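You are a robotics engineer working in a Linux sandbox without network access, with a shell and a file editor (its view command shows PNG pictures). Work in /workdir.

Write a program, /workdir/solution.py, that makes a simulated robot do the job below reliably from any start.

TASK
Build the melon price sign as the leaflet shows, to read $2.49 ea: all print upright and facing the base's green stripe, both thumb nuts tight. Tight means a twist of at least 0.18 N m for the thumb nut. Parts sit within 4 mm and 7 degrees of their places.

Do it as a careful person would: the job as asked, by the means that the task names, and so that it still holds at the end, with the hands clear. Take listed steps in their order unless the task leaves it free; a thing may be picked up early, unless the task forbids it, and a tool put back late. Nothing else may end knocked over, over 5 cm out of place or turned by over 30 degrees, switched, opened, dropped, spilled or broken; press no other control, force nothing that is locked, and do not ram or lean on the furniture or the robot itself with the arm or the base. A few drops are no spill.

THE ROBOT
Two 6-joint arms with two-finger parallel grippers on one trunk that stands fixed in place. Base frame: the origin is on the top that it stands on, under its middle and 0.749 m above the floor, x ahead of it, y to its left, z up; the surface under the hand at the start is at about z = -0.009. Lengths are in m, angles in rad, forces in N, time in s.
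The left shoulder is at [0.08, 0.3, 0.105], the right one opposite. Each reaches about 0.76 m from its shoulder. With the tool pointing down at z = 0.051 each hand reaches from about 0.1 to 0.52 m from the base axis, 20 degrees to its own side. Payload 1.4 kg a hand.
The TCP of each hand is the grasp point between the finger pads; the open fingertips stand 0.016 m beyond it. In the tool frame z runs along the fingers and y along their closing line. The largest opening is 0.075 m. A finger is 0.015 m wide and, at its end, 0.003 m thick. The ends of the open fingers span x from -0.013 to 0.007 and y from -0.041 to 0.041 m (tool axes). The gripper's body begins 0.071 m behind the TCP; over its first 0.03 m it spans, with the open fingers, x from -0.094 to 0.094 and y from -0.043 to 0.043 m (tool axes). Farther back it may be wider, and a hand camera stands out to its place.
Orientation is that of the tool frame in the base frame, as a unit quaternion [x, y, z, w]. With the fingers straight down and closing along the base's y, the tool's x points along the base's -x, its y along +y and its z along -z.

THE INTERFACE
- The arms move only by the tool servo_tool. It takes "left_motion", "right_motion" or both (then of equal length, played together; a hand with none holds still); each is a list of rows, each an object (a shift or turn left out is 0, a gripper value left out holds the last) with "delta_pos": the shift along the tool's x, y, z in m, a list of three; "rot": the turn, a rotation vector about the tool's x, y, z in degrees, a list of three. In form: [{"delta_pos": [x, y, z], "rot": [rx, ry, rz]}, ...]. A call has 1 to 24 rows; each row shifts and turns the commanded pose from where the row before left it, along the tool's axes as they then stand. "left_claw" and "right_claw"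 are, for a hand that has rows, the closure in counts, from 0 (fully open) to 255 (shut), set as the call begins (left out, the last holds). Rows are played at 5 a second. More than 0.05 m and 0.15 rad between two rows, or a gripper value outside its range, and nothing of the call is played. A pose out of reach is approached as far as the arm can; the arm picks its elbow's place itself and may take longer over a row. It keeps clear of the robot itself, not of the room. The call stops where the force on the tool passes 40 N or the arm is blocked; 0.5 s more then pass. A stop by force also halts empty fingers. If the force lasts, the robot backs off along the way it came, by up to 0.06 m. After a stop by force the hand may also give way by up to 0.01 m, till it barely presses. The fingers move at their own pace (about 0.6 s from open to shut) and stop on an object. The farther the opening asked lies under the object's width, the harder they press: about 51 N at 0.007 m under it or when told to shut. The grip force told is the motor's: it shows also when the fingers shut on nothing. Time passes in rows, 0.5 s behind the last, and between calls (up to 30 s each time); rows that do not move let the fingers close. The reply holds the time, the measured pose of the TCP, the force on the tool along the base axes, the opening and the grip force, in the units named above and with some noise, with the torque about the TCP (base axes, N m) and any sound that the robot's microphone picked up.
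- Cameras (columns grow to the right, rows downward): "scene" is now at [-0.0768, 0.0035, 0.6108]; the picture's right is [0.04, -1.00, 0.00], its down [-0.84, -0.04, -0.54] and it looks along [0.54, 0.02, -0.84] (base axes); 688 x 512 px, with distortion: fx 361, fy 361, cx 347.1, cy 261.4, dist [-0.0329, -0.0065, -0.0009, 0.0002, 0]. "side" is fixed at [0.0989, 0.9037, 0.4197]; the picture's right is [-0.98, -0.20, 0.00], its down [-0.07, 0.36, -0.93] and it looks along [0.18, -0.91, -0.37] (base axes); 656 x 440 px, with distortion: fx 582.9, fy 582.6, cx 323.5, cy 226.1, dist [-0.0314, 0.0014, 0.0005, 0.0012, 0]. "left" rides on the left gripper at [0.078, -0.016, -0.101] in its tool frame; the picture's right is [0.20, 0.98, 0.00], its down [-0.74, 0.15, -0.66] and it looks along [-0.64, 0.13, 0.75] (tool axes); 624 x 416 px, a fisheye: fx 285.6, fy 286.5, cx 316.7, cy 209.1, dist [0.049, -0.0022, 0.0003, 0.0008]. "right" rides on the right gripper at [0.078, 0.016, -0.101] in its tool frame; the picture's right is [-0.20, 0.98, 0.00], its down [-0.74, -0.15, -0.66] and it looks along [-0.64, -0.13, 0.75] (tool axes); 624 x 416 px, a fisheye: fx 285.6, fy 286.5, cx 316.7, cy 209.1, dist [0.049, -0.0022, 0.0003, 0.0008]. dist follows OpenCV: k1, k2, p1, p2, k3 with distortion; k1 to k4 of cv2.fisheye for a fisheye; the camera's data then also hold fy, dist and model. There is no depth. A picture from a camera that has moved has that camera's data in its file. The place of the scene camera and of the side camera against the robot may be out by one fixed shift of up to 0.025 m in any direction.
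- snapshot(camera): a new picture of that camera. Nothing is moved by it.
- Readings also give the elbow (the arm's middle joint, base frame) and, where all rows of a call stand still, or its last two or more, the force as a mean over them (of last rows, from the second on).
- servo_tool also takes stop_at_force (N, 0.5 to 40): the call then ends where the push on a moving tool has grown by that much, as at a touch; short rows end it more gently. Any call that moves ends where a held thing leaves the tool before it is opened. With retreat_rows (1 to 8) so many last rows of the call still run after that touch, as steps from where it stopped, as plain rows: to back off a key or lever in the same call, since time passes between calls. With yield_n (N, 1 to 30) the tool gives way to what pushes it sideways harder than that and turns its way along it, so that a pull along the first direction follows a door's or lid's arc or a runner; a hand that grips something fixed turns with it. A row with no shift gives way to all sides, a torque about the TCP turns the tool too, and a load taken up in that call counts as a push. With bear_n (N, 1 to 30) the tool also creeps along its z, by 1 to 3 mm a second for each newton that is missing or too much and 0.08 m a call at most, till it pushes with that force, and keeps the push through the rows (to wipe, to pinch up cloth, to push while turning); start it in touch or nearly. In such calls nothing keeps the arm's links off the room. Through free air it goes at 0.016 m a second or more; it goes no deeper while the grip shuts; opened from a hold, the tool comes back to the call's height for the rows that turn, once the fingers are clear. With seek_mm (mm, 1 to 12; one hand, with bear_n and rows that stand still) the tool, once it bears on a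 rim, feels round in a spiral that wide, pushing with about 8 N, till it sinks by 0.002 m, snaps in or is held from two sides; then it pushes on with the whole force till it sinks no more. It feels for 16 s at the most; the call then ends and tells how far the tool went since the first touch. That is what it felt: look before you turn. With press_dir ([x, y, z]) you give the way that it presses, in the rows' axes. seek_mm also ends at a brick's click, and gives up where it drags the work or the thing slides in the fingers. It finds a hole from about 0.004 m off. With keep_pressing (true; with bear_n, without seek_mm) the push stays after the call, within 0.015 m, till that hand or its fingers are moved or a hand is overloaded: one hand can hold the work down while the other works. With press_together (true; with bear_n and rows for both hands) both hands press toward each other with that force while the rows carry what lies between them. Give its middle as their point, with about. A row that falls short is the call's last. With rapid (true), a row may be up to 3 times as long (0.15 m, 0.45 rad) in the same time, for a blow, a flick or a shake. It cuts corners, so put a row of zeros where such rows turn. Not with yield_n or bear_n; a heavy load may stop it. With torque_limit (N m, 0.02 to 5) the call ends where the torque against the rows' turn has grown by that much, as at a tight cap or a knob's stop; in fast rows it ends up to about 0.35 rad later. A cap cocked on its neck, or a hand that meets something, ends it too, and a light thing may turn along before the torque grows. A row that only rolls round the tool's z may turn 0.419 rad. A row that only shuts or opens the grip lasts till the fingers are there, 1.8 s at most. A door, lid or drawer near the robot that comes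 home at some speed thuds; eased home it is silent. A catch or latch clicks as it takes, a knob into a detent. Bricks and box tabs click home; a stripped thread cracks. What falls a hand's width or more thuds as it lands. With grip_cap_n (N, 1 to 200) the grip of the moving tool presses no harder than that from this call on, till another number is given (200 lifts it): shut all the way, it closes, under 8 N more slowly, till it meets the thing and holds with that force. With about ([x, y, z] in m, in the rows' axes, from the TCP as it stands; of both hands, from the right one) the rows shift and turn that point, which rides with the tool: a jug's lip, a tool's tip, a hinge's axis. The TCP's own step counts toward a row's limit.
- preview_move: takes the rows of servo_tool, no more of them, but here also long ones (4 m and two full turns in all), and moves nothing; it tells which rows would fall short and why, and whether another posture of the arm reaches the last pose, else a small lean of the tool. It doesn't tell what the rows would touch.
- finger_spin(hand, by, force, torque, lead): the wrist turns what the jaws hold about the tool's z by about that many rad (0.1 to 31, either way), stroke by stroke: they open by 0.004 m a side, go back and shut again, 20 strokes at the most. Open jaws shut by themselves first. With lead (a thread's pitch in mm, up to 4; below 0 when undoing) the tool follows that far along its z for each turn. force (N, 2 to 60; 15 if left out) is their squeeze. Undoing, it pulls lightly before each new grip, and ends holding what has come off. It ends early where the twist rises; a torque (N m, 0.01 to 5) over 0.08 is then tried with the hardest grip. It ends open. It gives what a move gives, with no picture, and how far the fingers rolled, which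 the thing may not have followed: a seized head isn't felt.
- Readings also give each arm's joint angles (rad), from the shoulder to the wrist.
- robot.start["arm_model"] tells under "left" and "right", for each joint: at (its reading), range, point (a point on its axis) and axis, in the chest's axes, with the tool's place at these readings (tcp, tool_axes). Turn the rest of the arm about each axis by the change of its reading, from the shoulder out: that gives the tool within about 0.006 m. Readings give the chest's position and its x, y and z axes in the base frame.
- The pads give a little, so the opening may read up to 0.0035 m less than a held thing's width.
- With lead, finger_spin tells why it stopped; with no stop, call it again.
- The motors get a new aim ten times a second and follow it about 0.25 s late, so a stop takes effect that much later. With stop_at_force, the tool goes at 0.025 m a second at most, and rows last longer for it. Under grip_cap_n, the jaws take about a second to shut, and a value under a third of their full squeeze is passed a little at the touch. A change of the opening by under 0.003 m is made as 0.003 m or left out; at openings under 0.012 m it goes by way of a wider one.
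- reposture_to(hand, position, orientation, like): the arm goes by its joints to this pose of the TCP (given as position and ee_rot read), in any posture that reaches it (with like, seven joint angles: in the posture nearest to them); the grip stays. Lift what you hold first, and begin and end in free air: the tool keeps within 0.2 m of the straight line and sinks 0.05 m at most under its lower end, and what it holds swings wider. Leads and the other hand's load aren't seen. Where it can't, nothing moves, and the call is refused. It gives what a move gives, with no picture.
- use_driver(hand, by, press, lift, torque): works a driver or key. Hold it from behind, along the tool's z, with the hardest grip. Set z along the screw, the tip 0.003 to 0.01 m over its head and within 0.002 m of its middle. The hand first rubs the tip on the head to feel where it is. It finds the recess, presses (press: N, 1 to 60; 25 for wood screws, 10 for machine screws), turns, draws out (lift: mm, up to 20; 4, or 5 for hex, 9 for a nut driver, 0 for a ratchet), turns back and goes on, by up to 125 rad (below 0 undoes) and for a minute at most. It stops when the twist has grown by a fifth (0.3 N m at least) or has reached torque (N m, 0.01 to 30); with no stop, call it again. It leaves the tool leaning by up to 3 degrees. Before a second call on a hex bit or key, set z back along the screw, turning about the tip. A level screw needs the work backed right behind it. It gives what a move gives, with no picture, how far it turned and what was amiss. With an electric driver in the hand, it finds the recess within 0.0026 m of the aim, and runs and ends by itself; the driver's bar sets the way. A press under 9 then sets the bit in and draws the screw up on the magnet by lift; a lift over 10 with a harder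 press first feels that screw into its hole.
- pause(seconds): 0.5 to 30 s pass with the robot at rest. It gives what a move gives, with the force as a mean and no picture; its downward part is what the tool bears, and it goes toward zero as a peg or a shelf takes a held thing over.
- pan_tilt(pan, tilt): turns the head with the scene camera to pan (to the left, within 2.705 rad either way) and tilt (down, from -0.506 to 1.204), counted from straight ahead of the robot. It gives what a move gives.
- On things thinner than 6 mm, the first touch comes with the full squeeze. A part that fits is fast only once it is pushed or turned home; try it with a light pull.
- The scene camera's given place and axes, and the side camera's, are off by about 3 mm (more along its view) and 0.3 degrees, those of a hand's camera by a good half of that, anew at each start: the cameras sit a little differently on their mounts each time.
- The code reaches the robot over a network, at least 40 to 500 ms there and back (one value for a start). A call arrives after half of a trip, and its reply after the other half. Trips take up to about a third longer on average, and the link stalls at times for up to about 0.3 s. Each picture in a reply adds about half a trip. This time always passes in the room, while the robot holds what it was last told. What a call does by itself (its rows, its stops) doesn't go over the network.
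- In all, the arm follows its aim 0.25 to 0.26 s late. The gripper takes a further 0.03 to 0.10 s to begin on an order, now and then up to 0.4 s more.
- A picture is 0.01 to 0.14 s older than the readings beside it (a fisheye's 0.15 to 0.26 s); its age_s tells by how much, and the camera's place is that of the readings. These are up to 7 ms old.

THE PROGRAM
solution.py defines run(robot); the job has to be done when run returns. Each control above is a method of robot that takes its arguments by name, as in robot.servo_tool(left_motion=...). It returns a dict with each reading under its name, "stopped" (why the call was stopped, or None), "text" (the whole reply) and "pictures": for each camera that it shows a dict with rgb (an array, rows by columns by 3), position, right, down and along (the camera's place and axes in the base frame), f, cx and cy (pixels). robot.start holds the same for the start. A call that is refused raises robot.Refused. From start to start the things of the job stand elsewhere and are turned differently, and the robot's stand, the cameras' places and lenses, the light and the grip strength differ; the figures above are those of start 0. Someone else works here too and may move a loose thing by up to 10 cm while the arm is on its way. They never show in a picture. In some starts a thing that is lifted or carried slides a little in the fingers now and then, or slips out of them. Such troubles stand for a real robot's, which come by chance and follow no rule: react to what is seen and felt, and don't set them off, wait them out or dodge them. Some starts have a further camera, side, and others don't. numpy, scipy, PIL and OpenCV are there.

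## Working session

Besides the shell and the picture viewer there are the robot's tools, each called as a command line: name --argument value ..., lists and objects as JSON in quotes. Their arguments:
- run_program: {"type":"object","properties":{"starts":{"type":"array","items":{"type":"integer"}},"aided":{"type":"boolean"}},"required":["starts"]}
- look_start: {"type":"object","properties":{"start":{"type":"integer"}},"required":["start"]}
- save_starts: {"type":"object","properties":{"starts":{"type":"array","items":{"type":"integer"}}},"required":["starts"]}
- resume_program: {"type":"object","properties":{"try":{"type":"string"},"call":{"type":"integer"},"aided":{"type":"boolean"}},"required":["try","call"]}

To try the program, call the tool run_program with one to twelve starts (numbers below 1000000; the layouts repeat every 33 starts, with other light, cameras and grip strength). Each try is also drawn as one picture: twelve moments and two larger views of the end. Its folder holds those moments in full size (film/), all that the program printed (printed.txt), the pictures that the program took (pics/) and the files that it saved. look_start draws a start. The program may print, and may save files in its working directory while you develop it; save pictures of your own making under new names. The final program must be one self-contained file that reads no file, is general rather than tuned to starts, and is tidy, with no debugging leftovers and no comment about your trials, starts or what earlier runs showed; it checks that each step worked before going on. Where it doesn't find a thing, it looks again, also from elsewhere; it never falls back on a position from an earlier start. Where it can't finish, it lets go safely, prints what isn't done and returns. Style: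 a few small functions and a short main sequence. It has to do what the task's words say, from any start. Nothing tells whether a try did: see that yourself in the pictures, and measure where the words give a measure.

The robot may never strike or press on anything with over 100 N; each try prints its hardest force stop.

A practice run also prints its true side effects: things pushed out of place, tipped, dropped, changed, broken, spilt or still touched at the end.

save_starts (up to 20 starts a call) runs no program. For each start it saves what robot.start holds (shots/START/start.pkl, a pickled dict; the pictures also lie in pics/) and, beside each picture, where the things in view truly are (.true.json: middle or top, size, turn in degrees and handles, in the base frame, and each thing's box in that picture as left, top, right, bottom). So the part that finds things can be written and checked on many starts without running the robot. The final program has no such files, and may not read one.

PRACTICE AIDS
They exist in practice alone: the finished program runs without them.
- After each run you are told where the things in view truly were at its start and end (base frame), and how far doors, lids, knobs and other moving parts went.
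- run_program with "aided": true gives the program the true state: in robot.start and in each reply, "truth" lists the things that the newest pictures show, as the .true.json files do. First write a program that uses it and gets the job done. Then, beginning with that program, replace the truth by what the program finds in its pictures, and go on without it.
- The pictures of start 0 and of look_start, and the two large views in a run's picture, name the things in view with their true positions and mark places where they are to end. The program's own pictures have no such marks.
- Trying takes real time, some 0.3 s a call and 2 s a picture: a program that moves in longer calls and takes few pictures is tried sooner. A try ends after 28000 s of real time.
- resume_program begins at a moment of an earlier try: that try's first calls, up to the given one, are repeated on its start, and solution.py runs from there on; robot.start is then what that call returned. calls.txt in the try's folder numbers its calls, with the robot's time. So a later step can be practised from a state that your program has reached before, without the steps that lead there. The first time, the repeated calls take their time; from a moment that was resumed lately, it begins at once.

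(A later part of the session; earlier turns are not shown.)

```bash
cd /workdir; wc src/*.py; cat src/a_geom.py src/b_shapes.py src/c_belief.py
```

```text
  104   554  3681 src/a_geom.py
  150  1060  6907 src/b_shapes.py
  219  1081  9245 src/c_belief.py
  269  1842 15309 src/d_vision.py
  160   902  7416 src/e_motion.py
  170  1336  9724 src/f_plan.py
  284  1475 12156 src/h_task.py
 1356  8250 64438 total
import collections
import itertools

import cv2
import numpy as np
from scipy.spatial.transform import Rotation

# ---------------------------------------------------------------- geometry

PI, MM = np.pi, .001
norm = np.linalg.norm
inv = np.linalg.inv


def shift(x=0., y=0., z=0.):
    """Translation as a 4x4 pose; like the other helpers it takes arrays too."""
    p = np.stack(np.broadcast_arrays(x, y, z), -1)
    T = np.tile(np.eye(4), p.shape[:-1] + (1, 1))
    T[..., :3, 3] = p
    return T


def turn(axis, angle):
    """Rotation about the axis 'x', 'y' or 'z' as a 4x4 pose."""
    i, j = {'x': (1, 2), 'y': (2, 0), 'z': (0, 1)}[axis]
    T = np.tile(np.eye(4), np.shape(angle) + (1, 1))
    T[..., i, i] = T[..., j, j] = np.cos(angle)
    T[..., j, i] = np.sin(angle)
    T[..., i, j] = -T[..., j, i]
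    return T


def twist(d):
    """Pose from a shift and a rotation vector."""
    T = np.eye(4)
    T[:3, 3], T[:3, :3] = d[:3], cv2.Rodrigues(np.array(d[3:], float))[0]
    return T


def untwist(T):
    return np.r_[T[:3, 3], Rotation.from_matrix(T[:3, :3]).as_rotvec()]


def adjoint(T):
    """Carries small twists from the frame T into the frame that T is given in."""
    A = np.zeros((6, 6))
    x, y, z = T[:3, 3]
    A[:3, :3] = A[3:, 3:] = T[:3, :3]
    A[:3, 3:] = np.array([[0, -z, y], [z, 0, -x], [-y, x, 0]]) @ T[:3, :3]
    return A


def apply(T, points):
    return points @ np.swapaxes(T[..., :3, :3], -1, -2) + T[..., None, :3, 3]


# ---------------------------------------------------------------- arm kinematics

SIDE = {'left': 1, 'right': -1}
DOWN = np.diag([-1., 1, -1, 1])
PAD = shift(z=.009)
LOW = np.array([-2.5, -1.5, .3, -1.53, -1.53, -2.06])
HIGH = np.array([2.5, 2.03, 3.03, 1.535, 1.53, 2.06])


def links(hand, q):
    """Frames of the six links and of the tool for joint angles q."""
    T = [shift(.06, .3 * SIDE[hand], .064) @ turn('z', q[..., 0])]
    for step in (shift(.02, 0, .041) @ turn('y', q[..., 1]),
                 shift(z=.264) @ turn('y', q[..., 2] - PI / 2),
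                 shift(.245, 0, .06) @ turn('y', q[..., 3] - PI / 2),
                 shift(z=-.074) @ turn('x', q[..., 4]),
                 shift(z=-.035) @ turn('z', q[..., 5]),
                 shift(-.044, 0, -.1313) @ DOWN):
        T.append(T[-1] @ step)
    return T


def joints_for(hand, T):
    """Joint angles that put the tool at T; out of reach they lie beyond the limits."""
    wrist = (T @ [-.044, 0, -.1663, 1])[..., :3] - [.06, .3 * SIDE[hand], .105]
    pan = np.arctan2(wrist[..., 1], wrist[..., 0])
    M = turn('z', -pan) @ T @ DOWN
    pitch = np.arctan2(M[..., 0, 2], M[..., 2, 2])
    r = np.hypot(wrist[..., 0], wrist[..., 1]) - .02 + .074 * np.sin(pitch)
    z = wrist[..., 2] + .074 * np.cos(pitch)
    upper, fore = .264, np.hypot(.245, .06)
    bend = np.arccos(np.clip((r * r + z * z - upper ** 2 - fore ** 2) / (2 * upper * fore), -1, 1))
    shoulder = np.arctan2(r, z) - np.arctan2(fore * np.sin(bend), upper + fore * np.cos(bend))
    elbow = bend + np.arctan2(.06, .245)
    return np.stack([pan, shoulder, elbow, pitch + PI - shoulder - elbow,
                     -np.arcsin(np.clip(M[..., 1, 2], -1, 1)),
                     np.arctan2(M[..., 1, 0], M[..., 1, 1])], -1)


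def wrist_radius(q):
    """How far the wrist is in front of the arm's upright axis; near it the arm can't be steered."""
    fore = q[..., 1] + q[..., 2]
    return .02 + .264 * np.sin(q[..., 1]) + .245 * np.sin(fore) - .06 * np.cos(fore) + .074 * np.sin(fore + q[..., 3])


def slack(q):
    """How far the joints are from their nearest limit."""
    return np.minimum(np.minimum(q - LOW, HIGH - q).min(-1), 8 * (wrist_radius(q) - .05))


def beads(a, b, radius, count):
    """A row of balls (x, y, z, radius), given in mm."""
    return np.c_[np.linspace(a, b, count), np.full(count, radius)] * MM


def finger_balls(depths):
    """Balls that fill a finger at these distances from its tip."""
    radii = np.interp(depths, [0, 31, 61], [1.4, 4.5, 11])
    return np.vstack([beads((7 - r, r, 16 - d), (1.3 * r - 5 - .88 * d, r, 16 - d), r, 2 + (d > 10))
                      for d, r in zip(depths, radii)])


FINGER = [finger_balls([1.5, 7, 13, 21, 31]),
          np.vstack([finger_balls([32, 44, 58]), beads((-6, 15, -57), (-82, 14, -61), 15, 4)])]
LIMBS = [(0, beads((0, 0, -40), (15, 0, 40), 52, 3)),
         (1, beads((0, 0, 50), (0, 0, 264), 42, 5)),
         (2, beads((30, 0, 45), (190, 0, 60), 42, 4)),
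         (3, np.vstack([beads((0, 0, 0), (62, 0, -74), 42, 3), beads((0, 0, -74), (0, 0, -74), 38, 1)])),
         (6, beads((-44, 0, -115), (-44, 0, -140), 36, 2)),
         (6, np.vstack([beads((-1, y, -85), (-80, y, -88), 22, 3) for y in (-26, 26)])),
         (6, beads((-2, 0, -83), (-84, 0, -83), 13, 7)),
         (6, beads((10, 0, -115), (55, 0, -112), 16, 3))]


def arm_balls(hand, opening):
    """The arm as convex groups of balls: a list of (link, balls)."""
    camera = np.array([[85, -17 * SIDE[hand], -109, 20]]) * MM
    return LIMBS + [(6, camera)] + [(6, (balls + [0, opening / 2, 0, 0]) * [1, s, 1, 1]) for balls in FINGER for s in (1, -1)]


# ---------------------------------------------------------------- shapes (mm)
# A part's origin is the middle of its foot; x runs along it, z up, the print faces -y.

SHARP, HOLE, ROUND = range(3)
UP = np.array([0, 0, 1.])
EDGE_NUMBERS = itertools.count()


def line(a, b, face, other_face, kind=SHARP, number=None):
    """Samples of an edge: point, step to the next, the two face normals, kind, edge number."""
    a, b = np.array(a, float) * MM, np.array(b, float) * MM
    n = max(1, round(norm(b - a) / .0015))
    rest = np.r_[(b - a) / n, face, other_face, kind, next(EDGE_NUMBERS) if number is None else number]
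    return np.c_[a + (np.arange(n)[:, None] + .5) / n * (b - a), np.tile(rest, (n, 1))]


def rect(w, d, x=0, y=0):
    return [(x + i * w / 2, y + j * d / 2) for i, j in ((-1, -1), (1, -1), (1, 1), (-1, 1))]


def arc(r, x=0, y=0, angles=range(0, 360, 20)):
    return [(x + r * np.cos(t), y + r * np.sin(t)) for t in np.radians(angles)]


def loft(rings, kind=SHARP, foot=True):
    """Edges of a solid through rings (anticlockwise outline, height) with equally many corners."""
    rings = np.array([np.c_[outline, [z] * len(outline)] for outline, z in rings], float)
    nexts = np.roll(rings, -1, 1)
    faces = np.cross(nexts[1:] - rings[:-1], rings[1:] - nexts[:-1])
    faces = np.r_[[0 * rings[0] - UP], faces / norm(faces, axis=-1)[..., None], [0 * rings[0] + UP]]
    edges = []
    for k, i in np.ndindex(rings.shape[:2]):
        if (k or foot) and faces[k, i] @ faces[k + 1, i] < .99:
            edges.append(line(rings[k, i], nexts[k, i], faces[k, i], faces[k + 1, i]))
        if k:
            edges.append(line(rings[k - 1, i], rings[k, i], faces[k, i], faces[k, i - 1], kind))
    return np.vstack(edges)


def prism(outline, low, high, kind=SHARP, foot=True):
    return loft([(outline, low), (outline, high)], kind, foot)


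def hole(outline, z):
    return np.vstack([line([*a, z], [*b, z], UP, UP, HOLE) for a, b in zip(outline, outline[1:] + outline[:1])])


def moved(edges, rotation):
    return np.c_[apply(rotation, edges[:, :12].reshape(-1, 3)).reshape(-1, 12), edges[:, 12:]]


def cutout(outline):
    """Edges of a standing 4 mm sheet."""
    return moved(prism(outline, -2, 2, ROUND), turn('x', PI / 2))


def box(w, d, low, high, x=0, y=0):
    return np.array([x, y, (low + high) / 2, w / 2, d / 2, (high - low) / 2]) * MM


class Shape:
    """Edges to look for, and boxes (middle, half size) that hide and obstruct."""

    def __init__(self, edges, boxes):
        self.edges, self.boxes = np.vstack(edges), np.array(boxes)
        self.size = np.ptp(self.edges[:, :3], axis=0)
        cells = np.unique(np.round(self.edges[:, :3] / .012), axis=0, return_index=True)[1]
        self.points = self.edges[cells, :3]


def block(w, d, h, holes=()):
    return Shape([prism(rect(w, d), 0, h)] + [hole(outline, h) for outline in holes], [box(w, d, 0, h)])


def plate(w, d, h, lead_in):
    return Shape([loft([(rect(w - 4, d / 2), 0), (rect(w, d), lead_in), (rect(w, d), h)])], [box(w, d, 0, h)])


def post_shape():
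    def grooved(half):
        return [(-12, -9), (12, -9), (12, -half), (5, -half), (5, half), (12, half), (12, 9), (-12, 9)]

    lower = loft([(rect(19, 13), 0), (rect(24, 18), 4), (rect(24, 18), 76.5)])
    stud = [(arc(r, STUD, 0, range(0, 360, 30)), z) for r, z in ((3, 143), (3, 165.5), (2, 167))]
    return Shape([lower[lower[:, 2] < .0764], loft(stud, ROUND, foot=False),
                  loft([(grooved(2.65), 76.5), (grooved(2.65), 139), (grooved(4.6), 143)], foot=False)],
                 [box(24, 18, 0, 76.5), box(17, 18, 0, 143, -3.5), box(5.5, 5.5, 143, 167, STUD)]
                 + [box(24, d, 0, h, 0, s * (9 - d / 2)) for s in (-1, 1) for d, h in ((6.3, 139), (4.4, 143))])


def star_outline():
    rays = [arc(24 if angle % 30 else 28, 0, 39.5, [angle])[0] for angle in range(-60, 241, 15)]
    return [(-12, 0), (12, 0)] + rays


FINGER_OUTLINE = np.array([(7, 59.2, -45), (7, 46.4, -15), (7, 40, 16), (7, 37.5, 16), (-4.9, 37.5, 16),
                           (-23.8, 37.8, -6), (-45.7, 39.5, -30)])
OPEN_FINGERS = Shape([line(a * [1, s, 1], b * [1, s, 1], UP, -UP)
                      for a, b in zip(FINGER_OUTLINE, FINGER_OUTLINE[1:]) for s in (1, -1)], [])
STUD = -3
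BASE = block(274, 90, 24, [rect(38.6, 6.7, 41 * i) for i in range(-2, 3)] + [rect(25.2, 19.5, x) for x in (-116, 116)])
TILE = plate(37, 5, 68, 3)
POST = post_shape()
STRIP = plate(220.4, 4, 18, 2)
PANEL = plate(220.4, 4, 47, 2)
BAR = block(268, 20, 12, [outline for s in (-1, 1) for outline in (arc(4.2, 119 * s), rect(25.2, 5.2, 45 * s))])
NUT = Shape([loft([(arc(12.4), 1), (arc(12.4), 15)], ROUND), hole(arc(3.7, 0, 0, range(0, 360, 30)), 15)],
            [box(24, 24, 0, 15)])
MELON = Shape([cutout([(-12, 0), (12, 0)] + arc(32, 0, 44, np.r_[-68:1:17, 180:249:17]))],
              [box(64, 4, 18, 44), box(24, 4, 0, 18)])
STAR = Shape([cutout(star_outline())], [box(54, 4, 15, 67), box(24, 4, 0, 15)])
TILE_HOLDER = Shape([prism(rect(220, 110), 0, 17.7), prism(rect(220, 41, 0, 34.5), 17.7, 50, foot=False)],
                    [box(220, 110, 0, 17.7), box(220, 41, 0, 50, 0, 34.5)])
POST_HOLDER = block(280, 60, 24)
PANEL_HOLDER = block(170, 90, 14)
LEAFLET = Shape([moved(prism(rect(420, 315, 0, 157.5), -1, 0), turn('x', 1.))],
                [box(420, 200 - y, 0, 1.56 * y + 45, 0, 100 + y / 2) for y in range(0, 160, 30)]
                + [box(3000, 100, 0, 1000, 0, 250)])


# ---------------------------------------------------------------- what is where

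class Setback(Exception):
    """A step did not work out and may be tried again."""


class Belief:
    """One Gaussian over all uncertain numbers: arm calibration, lenses, poses of things."""

    def __init__(self):
        self.mean, self.cov = np.zeros(0), np.zeros((0, 0))

    def add(self, sigma):
        at = np.arange(len(sigma)) + len(self.mean)
        self.mean, self.cov = np.pad(self.mean, (0, len(at))), np.pad(self.cov, (0, len(at)))
        self.blur(at, np.diag(sigma))
        return at

    def root(self):
        return np.linalg.cholesky(self.cov + 1e-13 * np.eye(len(self.cov)))

    def blur(self, at, noise, keep=1.):
        """Lets the numbers fade to the share keep and adds the columns of noise as new doubt."""
        scale = np.ones(len(self.mean))
        scale[at] = keep
        self.mean, self.cov = self.mean * scale, self.cov * np.outer(scale, scale)
        self.cov[np.ix_(at, at)] += noise @ noise.T


def doubt(shifts, turns, frame=np.eye(4)):
    """Pose noise in mm and degrees along the axes of a frame."""
    return adjoint(frame) * np.r_[np.multiply(shifts, [MM] * 3), np.multiply(turns, [PI / 180] * 3)]


class Frame:
    """An uncertain pose that rides on its parent."""

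    def __init__(self, belief, parent, local, noise):
        self.belief, self.at = belief, belief.add([0] * 6)
        self.attach(parent, local, noise)

    def attach(self, parent, local, noise):
        self.parent, self.rest = parent, local
        self.belief.blur(self.at, noise, keep=0)

    def loosen(self, noise):
        self.belief.blur(self.at, noise)

    def local(self):
        return self.rest @ twist(self.belief.mean[self.at])

    def pose(self):
        return self.parent.pose() @ self.local() if self.parent else self.local()

    def sway(self):
        """The twist of this frame in the room per unit of each uncertain number."""
        J = self.parent.sway() if self.parent else np.zeros((6, len(self.belief.mean)))
        J[:, self.at] = adjoint(self.pose())
        return J


class Thing(Frame):
    def __init__(self, cell, name, shape, parent, local, noise):
        super().__init__(cell.belief, parent, local, noise)
        self.name, self.shape = name, shape
        cell.things[name] = self

    def root(self):
        """The thing on the table or in a hand that carries this one."""
        return self.parent.root() if isinstance(self.parent, Thing) else self

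    def middle(self):
        return (self.pose() @ [0, 0, self.shape.size[2] / 2, 1])[:3]

    def slide(self, mm, degrees):
        """Doubt about a held thing that may have slid and turned between the pads."""
        return doubt([mm, mm / 20, mm], [degrees / 10, degrees, degrees / 10], inv(self.local()) @ PAD)

    def play(self):
        """Doubt about a part that sits loosely in its seat."""
        if self.shape.size[0] > .1:
            return doubt([.7, .7, .2], [.5, .1, .2])
        return doubt([.4, .4, .1], [3 if self.shape.size[1] < .01 else .4, .4, 1.5])

    def solids(self):
        """Its boxes as (pose, half size)."""
        boxes = self.shape.boxes
        return list(zip(self.pose() @ shift(*boxes[:, :3].T), boxes[:, 3:]))


AXES = [2, 1, 1, 1, 0, 2]
MASSES = np.array([[0, 0, 0, 0], [0, 0, .13, 1.24], [.12, 0, .055, .85], [.05, 0, -.055, .46],
                   [0, 0, 0, .35], [-.005, 0, -.04, .5]])
OFFSET = np.array([.005, .008, .009, .035, .03, .04])
WOBBLE = np.array([.0015, .0007, .0008, .0015, .0018, .002])
PLAY = np.array([.0027, .0002, 0, .0015, .0025, .0005])
SAG = np.array([0, .0007, .001, .008, .006, 0])
FRICTION = np.radians([.2, .5, .38, .3, .27, .28])
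STILL = {'delta_pos': [0, 0, 0]}


class Arm:
    """One arm: its readings, its commanded pose, and the errors between readings and truth."""

    def __init__(self, cell, hand):
        self.cell, self.hand, belief, start = cell, hand, cell.belief, cell.robot.start
        self.foot = shift(.06, .3 * SIDE[hand])
        self.stand = Frame(belief, None, self.foot @ turn('y', -.015), doubt([7, 3, 1.5], [.2, .4, .2]))
        self.at = belief.add(np.r_[OFFSET, WOBBLE, PLAY / 2, SAG / 2])
        belief.mean[self.at[12:]] = np.r_[PLAY, SAG]
        self.q, self.lash, self.bias = np.zeros((3, 6))
        self.read(start)
        self.aim = links(hand, self.q)[-1]
        self.camera = Frame(belief, self, inv(self.aim) @ camera_pose(start['pictures'][hand]),
                            doubt([1.3, 1.3, 2], .2))
        self.lens = belief.add([.003, .8, .8])

    def read(self, reply):
        a, s = reply[self.hand + '_joint angles'], SIDE[self.hand]
        frames = links(self.hand, np.array([-s * a[0], a[1], a[3], a[4], s * (a[5] - PI / 2), s * a[6]]))
        frames[-1][:3, 3] = reply[self.hand + '_position']
        step = joints_for(self.hand, frames[-1]) - self.q
        self.q = self.q + step
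        self.opening = reply[self.hand + '_grip_width']
        self.torque = np.array(reply[self.hand + '_wrist_torque'])
        self.lash = np.clip(self.lash - step / .003, -1, 1)
        centres = np.array([apply(T, m[:3])[0] for T, m in zip(frames, MASSES)])
        load = np.array([np.cross(MASSES[j:, 3] @ (centres[j:] - frames[j][:3, 3]), -9.8 * UP)
                         @ frames[j][:3, AXES[j]] for j in range(6)])
        self.bend = np.hstack([np.eye(6), np.eye(6), np.diag(np.clip(40 * load + self.lash, -1, 1)), np.diag(load)])
        self.wobble(min(1, norm(step) / .5))

    def wobble(self, share):
        """A move renews this share of the errors that differ from one posture to the next."""
        self.cell.belief.blur(self.at[6:12], np.diag(WOBBLE) * (share + .2 * (share > .002)) ** .5, (1 - share) ** .5)

    def miss(self):
        return self.bend @ self.cell.belief.mean[self.at]

    def frames(self, q):
        """True link frames at the readings q."""
        root = self.stand.pose() @ inv(self.foot)
        return [root @ T for T in links(self.hand, q + self.miss())]

    def joints(self, T):
        """Readings at which the tool truly is at T."""
        return joints_for(self.hand, self.foot @ inv(self.stand.pose()) @ T) - self.miss()

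    def pose(self):
        return self.frames(self.q)[-1]

    def jacobian(self):
        return np.stack([adjoint(T)[:, 3 + k] for T, k in zip(self.frames(self.q), AXES)], 1)

    def sway(self):
        J = self.stand.sway()
        J[:, self.at] = self.jacobian() @ self.bend
        return J

    def balls(self, q, opening):
        """Groups of (centres in the room, radii)."""
        frames = self.frames(q)
        return [(apply(frames[link], balls[:, :3]), balls[:, 3]) for link, balls in arm_balls(self.hand, opening)]

    def other(self):
        return next(arm for arm in self.cell.arms if arm is not self)

    def held(self):
        return next((thing for thing in self.cell.things.values() if thing.parent is self), None)

    def play(self, rows, **options):
        """Runs rows; returns why they were stopped, if they were."""
        for i in range(0, len(rows), 24):
            reply = self.cell.robot.servo_tool(**{self.hand + '_motion': rows[i:i + 24]}, **options)
            self.cell.read(reply)
            if reply['stopped']:
                self.aim = links(self.hand, self.q)[-1]
                return reply['stopped']

    def drive(self, path, pace=1., **options):
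        """Commands straight joint moves through the points of a path."""
        rows = []
        for goal in path:
            begin = joints_for(self.hand, self.aim)
            probe = links(self.hand, np.linspace(begin, goal, 9))[-1]
            steps = np.array([untwist(step) for step in inv(probe[:-1]) @ probe[1:]])
            count = 8 * max(norm(steps[:, :3], axis=1).max() / .04, norm(steps[:, 3:], axis=1).max() / .14) / pace
            for T in links(self.hand, np.linspace(begin, goal, int(count) + 2)[1:])[-1]:
                step, self.aim = untwist(inv(self.aim) @ T), T
                rows.append({'delta_pos': step[:3].tolist(), 'rot': np.degrees(step[3:]).tolist()})
            rows += [STILL] * int(count * pace > 1)
        stopped = self.play(rows, **options)
        if stopped or np.abs(self.q - path[-1]).max() > .15:
            self.aim = links(self.hand, self.q)[-1]
            raise Setback(stopped or f'the {self.hand} arm fell short')

    def grip(self, opening, wait=2):
        self.play([STILL] * wait, **{self.hand + '_claw': int(np.clip(round(255 * (1 - opening / .075)), 0, 255))})


class Cell:
    """The robot and all that is known of the table in front of it."""

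    def __init__(self, robot):
        self.robot, self.belief, self.things = robot, Belief(), {}
        self.random = np.random.default_rng(0)
        self.table = Frame(self.belief, None, shift(z=-.006), doubt([0, 0, 4], 0))
        self.arms = [Arm(self, hand) for hand in SIDE]

    def read(self, reply):
        for arm in self.arms:
            arm.read(reply)

    def family(self, thing):
        """The thing's carrier, followed by all that it carries."""
        root = thing.root()
        return [root] + [other for other in self.things.values() if other is not root and other.root() is root]
```

```bash
cd /workdir; cat src/d_vision.py src/e_motion.py
```

```text
# ---------------------------------------------------------------- measuring with edges

def camera_pose(picture):
    T = shift(*picture['position'])
    T[:3, :3] = Rotation.from_matrix(np.transpose([picture[k] for k in ('right', 'down', 'along')])).as_matrix()
    return T


def hidden(eye, points, thing, own):
    """Which points the thing hides from the eye; own marks those that lie on the thing itself."""
    found = np.zeros(len(points), bool)
    for T, half in thing.solids():
        origin, rays = (eye - T[:3, 3]) @ T[:3, :3], (points - eye) @ T[:3, :3] + 1e-12
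        a, b = (-half + 2e-4 - origin) / rays, (half - 2e-4 - origin) / rays
        enter, leave = np.minimum(a, b).max(1), np.maximum(a, b).min(1)
        found |= (0 < enter) & (enter < leave) & (np.where(own, leave, enter) < 1)
    return found


class View:
    """What a hand's camera is expected to show from where it is now."""

    def __init__(self, arm):
        self.arm, self.cell = arm, arm.cell
        self.data = arm.cell.robot.start['pictures'][arm.hand]
        self.postures = [(other.q, other.bend) for other in self.cell.arms]
        self.covers = list(self.robot_covers())

    def __enter__(self):
        """Within a with block the arms count as standing where they stood for this view."""
        now = [(other.q, other.bend) for other in self.cell.arms]
        for other, (other.q, other.bend) in zip(self.cell.arms, self.postures):
            other.wobble(1)
        self.postures = now
        return self

    def __exit__(self, *error):
        self.__enter__()

    def project(self, points):
        """Pixels of points given in the camera's frame."""
        zoom, dx, dy = self.cell.belief.mean[self.arm.lens]
        r = np.hypot(points[..., 0], points[..., 1]) + 1e-12
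        angle = np.arctan2(r, points[..., 2])
        scale = self.data['f'] * (1 + zoom) * angle * np.polyval([*self.data['dist'][::-1], 1], angle ** 2) / r
        return points[..., :2] * scale[..., None] + [self.data['cx'] + dx, self.data['cy'] + dy]

    def rays(self, pixels):
        """Directions in the camera's frame in which the pixels look."""
        offsets, table = (pixels - [self.data['cx'], self.data['cy']]) / self.data['f'], np.linspace(0, 1.4, 100)
        r = norm(offsets, axis=1) + 1e-9
        angle = np.interp(r, table * np.polyval([*self.data['dist'][::-1], 1], table ** 2), table)
        return np.c_[offsets * (np.sin(angle) / r)[:, None], np.cos(angle)]

    def robot_covers(self):
        """For the lens rim and each piece of the robot: the pixels it covers, and its bounding planes on the near side."""
        rim = np.ones(self.data['rgb'].shape[:2], np.uint8)
        cv2.circle(rim, (round(self.data['cx']), round(self.data['cy'])), round(1.14 * self.data['f']), 0, -1)
        rim[[0, -1]] = rim[:, [0, -1]] = 1
        yield rim, np.zeros((0, 3)), np.zeros(0)
        for arm in self.cell.arms:
            frames = inv(self.arm.camera.pose()) @ arm.frames(arm.q)
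            for link, balls in arm_balls(arm.hand, arm.opening):
                points = apply(frames[link], (balls[:, None, :3] + balls[:, None, 3:] * SPHERE).reshape(-1, 3))
                normals = SPHERE @ frames[link][:3, :3].T
                bounds = (points @ normals.T).max(0)
                points = points[points[:, 2] > np.maximum(.3 * norm(points, axis=1), .035)]
                if len(points) > 2:
                    hull = cv2.convexHull(self.project(points).round().astype(np.int32))
                    cover = cv2.polylines(cv2.fillConvexPoly(np.zeros_like(rim), hull, 1), [hull], True, 1, 4)
                    yield cover, normals[bounds < 0], bounds[bounds < 0] + .006 * (arm is self.arm and arm.opening < .008)

    def pixels(self, points):
        """Pixels of points of the room, and whether the robot leaves them in sight."""
        local = apply(inv(self.arm.camera.pose()), points)
        pixels, seen = self.project(local), np.ones(local.shape[:-1], bool)
        index = np.clip(pixels, 0, np.array(self.data['rgb'].shape[1::-1]) - 1).astype(int)
        for cover, normals, bounds in self.covers:
            covered = seen & (cover[index[..., 1], index[..., 0]] > 0)
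            seen[covered] = (local[covered] @ normals.T > bounds - .001).any(1)
        return pixels, seen

    def edges(self, things):
        """Visible edge samples: pixel, normal, kind, edge number, owner, pixel shift per uncertain number."""
        camera, camera_sway, found = self.arm.camera.pose(), self.arm.camera.sway(), []
        to_camera, eye = inv(camera), camera[:3, 3]
        for owner, thing in enumerate(things):
            T, edges = thing.pose(), thing.shape.edges
            points = apply(T, edges[:, :3])
            facing = (edges[:, 6:12].reshape(-1, 2, 3) @ ((eye - points) @ T[:3, :3])[..., None])[..., 0] > 0
            pixels, keep = self.pixels(points)
            keep &= facing.any(1) & ~(facing.all(1) & (edges[:, 12] == ROUND))
            along = self.project(apply(to_camera @ T, edges[:, :3] + edges[:, 3:6])) - pixels
            length = norm(along, axis=1) + 1e-9
            grain = np.hypot(1, .08 / norm(points - eye, axis=1))
            keep &= np.diff(np.floor(np.cumsum(np.minimum(length / grain / (2 if thing.parent in self.cell.arms else 3.5), 1) * keep)), prepend=0) > 0
            points, pixels, normals = points[keep], pixels[keep], (along[:, ::-1] * [-1, 1] * (grain / length)[:, None])[keep]
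            nudged = self.project(apply(to_camera, points[:, None] + 1e-5 * np.eye(3))) - pixels[:, None]
            slope = (nudged @ normals[..., None])[..., 0] / 1e-5
            H = np.c_[slope, np.cross(points, slope)] @ (thing.sway() - camera_sway)
            H[:, self.arm.lens] = np.c_[((pixels - [self.data['cx'], self.data['cy']]) * normals).sum(1), normals]
            found.append(np.c_[points, pixels, normals, edges[keep, 12:], np.full(len(H), owner), H / grain[keep, None] ** 2])
        found = np.vstack(found)
        for thing in self.cell.things.values():
            if len(found):
                found = found[~hidden(eye, found[:, :3], thing, thing in things and found[:, 9] == things.index(thing))]
        return found[:, 3:5], found[:, 5:7], *found[:, 7:10].T.astype(int), found[:, 10:]


SPHERE = np.array([p / norm(p) for p in itertools.product((-1, 0, 1), repeat=3) if any(p)])


def best_fit(A, offsets, weights, starts, widths):
    """Soft matching of predicted edges to candidate offsets from many starts; returns the best."""
    for width in widths:
        pull = weights * np.exp(-.5 * ((offsets - (starts @ A.T)[..., None]) / width) ** 2)
        total = pull.sum(2) + .15
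        trust, target = 1 - .15 / total, (pull * offsets).sum(2) / total
        stiffness = max(2 * width, 1) ** 2 * np.eye(A.shape[1]) + (A.T * trust[:, None]) @ A
        starts = np.linalg.solve(stiffness, (target @ A)[..., None])[..., 0]
    best = np.argmax(np.log(total).sum(1) - (starts ** 2).sum(1))
    return starts[best], trust[best], target[best] / (trust[best] + 1e-9)


class Photo(View):
    """A new picture of a hand's camera."""

    def __init__(self, arm):
        arm.cell.read(arm.cell.robot.pause(seconds=.5))
        super().__init__(arm)
        self.rgb = arm.cell.robot.snapshot(camera=arm.hand)['pictures'][arm.hand]['rgb']
        self.light = cv2.GaussianBlur(255 * (self.rgb.astype(np.float32) / 255) ** 2.2, (0, 0), .6)
        self.expected, self.found = collections.Counter(), collections.Counter()

    def contrasts(self, pixels, normals, kinds, reach):
        """Offsets and weights of the strongest steps in colour along each normal."""
        steps = np.arange(-reach - 1.5, reach + 1.6, .5)
        lines = pixels[:, None] + steps[:, None] * normals[:, None]
        side = normals[:, None, ::-1] * [1, -1]
        colour = np.mean([cv2.remap(self.light, (lines + k * side).astype(np.float32), None, cv2.INTER_LINEAR,
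                                    borderMode=cv2.BORDER_REPLICATE) for k in range(-2, 3)], 0)
        change = colour[:, 2:] - colour[:, :-2]
        size = np.sqrt((change ** 2).mean(2)) * ((kinds[:, None] != HOLE) | (change.sum(2) > 0))
        a, b, c = size[:, :-2], size[:, 1:-1], size[:, 2:]
        strength = ((b > a) & (b >= c)) * b / np.sqrt(colour[:, 2:-2].mean(2) + 20)
        offsets = steps[2:-2] + np.clip(.25 * (a - c) / np.minimum(a - 2 * b + c, -1e-6), -1, 1)
        best = np.arange(len(pixels))[:, None], np.argsort(-strength, 1)[:, :6 if reach > 5 else 2]
        return offsets[best], strength[best] ** 3 / (strength[best] ** 3 + .027)

    def match(self, things, least=.55):
        """Fits the edges of things to the picture; the belief keeps the fit if enough of them are there."""
        belief = self.cell.belief
        pixels, normals, kinds, numbers, owners, H = self.edges(things)
        if len(H) < 10:
            return 0
        prior, root = belief.mean, belief.root()
        widest = min(36, 3 * np.percentile(norm(H @ root, axis=1), 90) + 3)
        z = np.zeros(len(prior))
        for stage, reach in enumerate([r for r in (widest, widest / 4, widest / 10) if r > 2.5] + [2]):
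            if stage:
                belief.mean = prior + root @ z
                pixels, normals, kinds, numbers, owners, H = self.edges(things)
                belief.mean = prior
                if len(H) < 10:
                    return 0
            A = H @ root
            offsets, weights = self.contrasts(pixels, normals, kinds, reach)
            offsets += (A @ z)[:, None]
            some = slice(None, None, 1 + len(A) // 250 * (reach > 4))
            power, modes = (part[..., -24:] for part in np.linalg.eigh(A.T @ A / len(A)))
            scatter = self.cell.random.normal(size=(80 if reach > 10 else 25 if reach > 4 else 1, 24))
            scatter[0] = 0
            starts = z @ modes + scatter / np.sqrt(1 + bool(stage) * np.abs(power) * (4 / reach) ** 2)
            widths = np.geomspace(max(reach / 4.5, .8), max(reach / 24, .7), 8 if reach > 4 else 4)
            fit, trust, target = best_fit(A[some] @ modes, offsets[some], weights[some], starts, widths)
            z = modes @ fit
        worth = 1 / np.sqrt(3 + np.bincount(numbers)[numbers])
        for owner, thing in enumerate(things):
            self.expected[thing], self.found[thing] = worth @ (owners == owner), worth @ ((owners == owner) & (trust > .5))
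        share = np.average(trust > .5, weights=worth)
        if share > least:
            weight = trust / (.2 + .06 * np.bincount(numbers, trust)[numbers])
            spread = inv(np.eye(len(z)) + A.T * weight @ A)
            belief.mean, belief.cov = prior + root @ spread @ (A.T * weight @ target), root @ spread @ root.T
        return share

    def share(self, thing):
        return self.found[thing] / max(self.expected[thing], 3)

    def match_loosely(self, thing, things, noise):
        """Like match, but lets the thing have moved by the noise where that explains clearly more edges."""
        belief, outcomes = self.cell.belief, []
        prior = belief.mean, belief.cov
        for loose in (False, True):
            belief.mean, belief.cov = prior
            thing.loosen(noise * loose)
            share = self.match(things)
            count = sum(self.expected[t] for t in things)
            missing = (1 - share) * count + loose * (.07 * count + 1.5)
            if not loose or (share > .6 and count > .7 * outcomes[0][1]):
                outcomes.append((missing, count, belief.mean, belief.cov, self.expected.copy(), self.found.copy()))
            if share > .88 or count < 8:
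                break
        _, _, belief.mean, belief.cov, self.expected, self.found = min(outcomes, key=lambda outcome: outcome[0])
        if len(outcomes) > 1 and outcomes[1][0] < outcomes[0][0]:
            note('   moved', thing.name, np.array([o[:2] for o in outcomes]).ravel(), 1000 * (belief.mean - prior[0])[thing.at])

    def match_all(self):
        roots = [thing for thing in self.cell.things.values() if thing.root() is thing]
        sizes = {thing: len(self.edges(self.cell.family(thing))[0]) for thing in roots}
        for thing in sorted(filter(sizes.get, roots), key=sizes.get, reverse=True):
            if thing.parent in self.cell.arms:
                self.match_loosely(thing, [thing], thing.slide(3, 4))
            else:
                thing.loosen(doubt([.2, .2, 0], [0, 0, .03]))
                self.match_loosely(thing, self.cell.family(thing), doubt([4, 4, 0], [0, 0, 2]))
            for part in self.cell.family(thing)[1:]:
                if part.shape in (POST, BAR) and self.expected[part] > 8 and self.share(part) < .7:
                    self.match_loosely(part, [part], 5 * part.play())
        return self


def look(arm):
    """Takes a picture and corrects the belief with all known things that it shows."""
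    return Photo(arm).match_all()


def common_spots(photos):
    """Spots seen in two pictures: the numbers of both pictures and the two rays."""
    sift, matcher, spots, pairs = cv2.SIFT_create(1200, contrastThreshold=.02), cv2.BFMatcher(), [], []
    for photo in photos:
        keys, looks = sift.detectAndCompute(photo.rgb, 1 - np.max([cover for cover, *_ in photo.covers], 0))
        spots.append((photo.rays(np.reshape([key.pt for key in keys], (-1, 2))), looks))
    for (i, (rays, looks)), (j, (other_rays, other_looks)) in itertools.combinations(enumerate(spots), 2):
        if min(len(rays), len(other_rays)) > 2:
            forth, back = ({a.queryIdx: a.trainIdx for a, b in matcher.knnMatch(*two, 2) if a.distance < .72 * b.distance}
                           for two in ((looks, other_looks), (other_looks, looks)))
            found = [np.r_[i, j, rays[a], other_rays[b]] for a, b in forth.items()
                     if back.get(b) == a and rays[a] @ other_rays[b] < .9999]
            pairs += found[::1 + len(found) // 40]
    pairs = np.reshape(pairs, (-1, 8))
    return pairs[:, :2].T.astype(int), np.array([pairs[:, 2:5], pairs[:, 5:]])


def align_cameras(photos):
    """Corrects the calibration of the arms so that the rays to a spot from different pictures meet."""
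    belief, (numbers, rays) = photos[0].cell.belief, common_spots(photos)
    prior, root = belief.mean, belief.root()
    z = np.zeros(len(prior))
    for width in np.geomspace(.08, .005, 16):
        poses, sways = [], []
        for photo in photos:
            with photo:
                poses.append(photo.arm.camera.pose())
                sways.append(photo.arm.camera.sway() @ root)
        poses, sways = np.array(poses)[numbers], np.array(sways)[numbers]
        (a, b), eyes = (poses[..., :3, :3] @ rays[..., None])[..., 0], poses[..., :3, 3]
        moments = np.cross(eyes, [a, b])
        scale = norm(np.cross(eyes[1] - eyes[0], [a, b]), axis=(0, 2))
        miss = (a * moments[1] + b * moments[0]).sum(1) / scale
        slope = np.c_[np.cross(b, a), np.cross(moments[1], a) + np.cross(b, moments[0])] / scale[:, None]
        A = (slope[:, None] @ (sways[1] - sways[0]))[:, 0]
        weight = 1e4 / (1 + (miss / width) ** 4)
        spread = inv(np.eye(len(z)) + A.T * weight @ A)
        z = spread @ (A.T * weight @ (A @ z - miss))
        belief.mean = prior + root @ z
    belief.cov = root @ spread @ root.T


# ---------------------------------------------------------------- moving without touching

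PARK = np.array([0, -.6, 1.45, 1.48, 0, 0])
ESCAPE = np.array([.025, .06, .12])
MAST = np.vstack([beads((0, 0, 10), (0, 0, 50), 58, 2), beads((-5, 0, 110), (-130, 0, 600), 35, 10)])


class Room:
    """All that an arm must keep clear of. Spared things are left out; postures are those of the other arm."""

    def __init__(self, arm, spared=(), postures=None):
        self.arm, self.load, cell = arm, arm.held(), arm.cell
        solids = [(cell.table.pose() @ shift(z=-.1), np.array([2, 2, .1]))]
        solids += [(other.foot, np.array([.04, .1, .002])) for other in cell.arms]
        solids += [s for thing in cell.things.values() if thing not in (self.load, *spared) for s in thing.solids()]
        self.poses, self.halves = inv([T for T, _ in solids]), np.array([half for _, half in solids])
        other = arm.other()
        groups = other.balls(other.q, 0)[:1]
        groups += [group for q in ([other.q] if postures is None else postures) for group in other.balls(q, other.opening)]
        self.posts = np.vstack([MAST, np.column_stack(joined(groups))])

    def gaps(self, centres, radii):
        """Clearance of each ball from the surroundings."""
        gap = ball_gaps(centres, radii, self.posts[:, :3], self.posts[:, 3])
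        points = np.ascontiguousarray(centres.reshape(-1, 3).T)
        for T, half in zip(self.poses, self.halves):
            outside = np.maximum(np.abs(T[:3, :3] @ points + T[:3, 3:]) - half[:, None], 0)
            gap = np.minimum(gap, np.sqrt((outside ** 2).sum(0)).reshape(gap.shape) - radii)
        return gap

    def check(self, q, opening, loaded=False):
        """Centres and clearances of the arm's balls, for a list of readings q."""
        groups = self.arm.balls(q, opening)
        if loaded and self.load:
            points = self.load.shape.points
            groups.append((apply(self.arm.frames(q)[-1] @ self.load.local(), points), np.full(len(points), .002)))
        (centres, radii), outer = joined(groups[1:]), joined(groups[4:])
        gap = self.gaps(centres, radii)
        own = gap[:, -len(outer[1]):]
        np.minimum(own, ball_gaps(*outer, *joined(groups[:3])) + .005, out=own)
        return centres, gap

    def clearance(self, q, opening, loaded=False):
        return self.check(q, opening, loaded)[1].min(1) if len(q) else np.zeros(0)


def joined(groups):
    return np.concatenate([c for c, _ in groups], -2), np.concatenate([r for _, r in groups])


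def ball_gaps(centres, radii, others, other_radii):
    square = ((centres ** 2).sum(-1)[..., None] + (others ** 2).sum(-1)[..., None, :]
              - 2 * centres @ np.swapaxes(others, -1, -2))
    return (np.sqrt(np.abs(square)) - other_radii).min(-1) - radii


def route(arm, goal):
    """A joint path to the goal that keeps a margin, which may shrink only toward its two ends."""
    room, random = Room(arm), arm.cell.random
    end_centres, end_gaps = room.check(np.array([arm.q, goal]), arm.opening, True)

    def free(a, b, margin=.025, growth=.15):
        for step in (.2, .025):
            q = np.linspace(a, b, int(np.abs(b - a).max() / step) + 3)
            centres, gaps = room.check(q, arm.opening, True)
            away = norm(centres[:, None] - end_centres, axis=-1)
            if wrist_radius(q).min() < .04 or (gaps < np.minimum(margin, (.7 * end_gaps - .001 + growth * away).min(1))).any():
                return False
        return True

    if free(arm.q, goal):
        return [goal]
    trees = [[[arm.q]], [[goal]]]
    for tree in trees:
        T = arm.frames(tree[0][0])[-1]
        for way_out in (T @ shift(z=-ESCAPE), shift(z=ESCAPE) @ T, T @ shift(ESCAPE, 0, -ESCAPE), T @ shift(-ESCAPE, 0, -ESCAPE)):
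            path = tree[0]
            for via in np.clip(arm.joints(way_out), LOW, HIGH):
                if free(path[-1], via, growth=.06):
                    path = path + [via]
                    tree.append(path)
    for attempt in range(500):
        caution, boldness = (.025 - attempt * 3e-5, .15 - attempt * 2e-4), min(1, .15 + attempt / 80)
        via = arm.q + np.clip(random.uniform(-.3, 1.3), 0, 1) * (goal - arm.q)
        via[1:5] += random.uniform(0, boldness) * (PARK - via)[1:5]
        via = np.clip(via + random.normal(0, .4 * boldness * random.random(), 6), LOW + .03, HIGH - .03)
        reached = []
        for tree in trees:
            nearest = sorted(tree, key=lambda path: norm(path[-1] - via))[:3]
            reached.append(next((path + [via] for path in nearest if free(path[-1], via, *caution)), None))
            tree += filter(None, reached[-1:])
        if all(reached):
            rest, path = reached[0] + reached[1][-2::-1], []
            while len(rest) > 1:
                rest = rest[next(k for k in range(len(rest) - 1, 0, -1) if k == 1 or free(rest[0], rest[k])):]
                path.append(rest[0])
            return path
    return []


def follow(arm, path):
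    arm.bias *= .3
    for load in filter(None, [arm.held(), arm.other().held()]):
        load.loosen(load.slide(2, 1))
    arm.drive(path[:-1] + [np.clip(path[-1] + lead(arm, path[-1] - [arm.q, *path][-2]), LOW, HIGH)])


def travel(arm, q):
    path = route(arm, np.clip(q, LOW, HIGH))
    if not path:
        raise Setback(f'no free way for the {arm.hand} arm')
    follow(arm, path)


def lead(arm, step):
    """How far the command must run ahead for the joints to make this step against their friction."""
    return FRICTION * np.clip(step / .002, -1, 1) + arm.bias


def make_way(arm, postures):
    """Parks the arm high up and clear of the postures that the other arm is going to take."""
    parks = PARK + np.outer([0, .5, 1, -.5, 1.4], [SIDE[arm.hand], 0, 0, 0, 0, 0])
    parks[:, 5] = 0 if arm.held() else arm.q[5]
    theirs = joined([group for q in postures for group in arm.other().balls(q, .075)])
    room = np.minimum(ball_gaps(*joined(arm.balls(parks, .075)[2:]), *theirs).min(1), .09)
    best = parks[np.argmax(room - (Room(arm, postures=[]).clearance(parks, .075) < .03))]
    if np.abs(arm.q - best).max() > .1:
        travel(arm, best)


def open_to(arm, opening):
    """Sets the opening of the empty hand, after withdrawing it if something is near the fingers."""
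    if min(Room(arm).clearance(arm.q[None], w)[0] for w in np.linspace(arm.opening, opening, 4)) < .005:
        make_way(arm, [arm.other().q])
    if abs(arm.opening - opening) > .002:
        arm.grip(opening, wait=2)


def steer(arm, T, pace=.4):
    """Moves the tool in a straight line to a pose close by."""
    move, ahead = untwist(inv(arm.pose()) @ T), lead(arm, arm.joints(T) - arm.q)
    shares = np.linspace(0, 1, int(max(norm(move[:3]) / .015, norm(move[3:]) / .13)) + 2)[1:]
    arm.drive([np.clip(arm.joints(arm.pose() @ twist(move * u)) + ahead, LOW, HIGH) for u in shares], pace)


def learn(arm, T, gain=.4):
    """Remembers by how much the joints fell short of the tool pose T."""
    arm.bias = np.clip(arm.bias + gain * (arm.joints(T) - arm.q), -.015, .015)


def settle(arm, target, tolerance=.001, tries=4):
    """Steers until the tool is at the pose that target() gives."""
    for _ in range(tries):
        error = untwist(inv(arm.pose()) @ target())
        if norm(error[:3]) + .03 * norm(error[3:]) < tolerance:
            break
        steer(arm, target())
        learn(arm, target())
```

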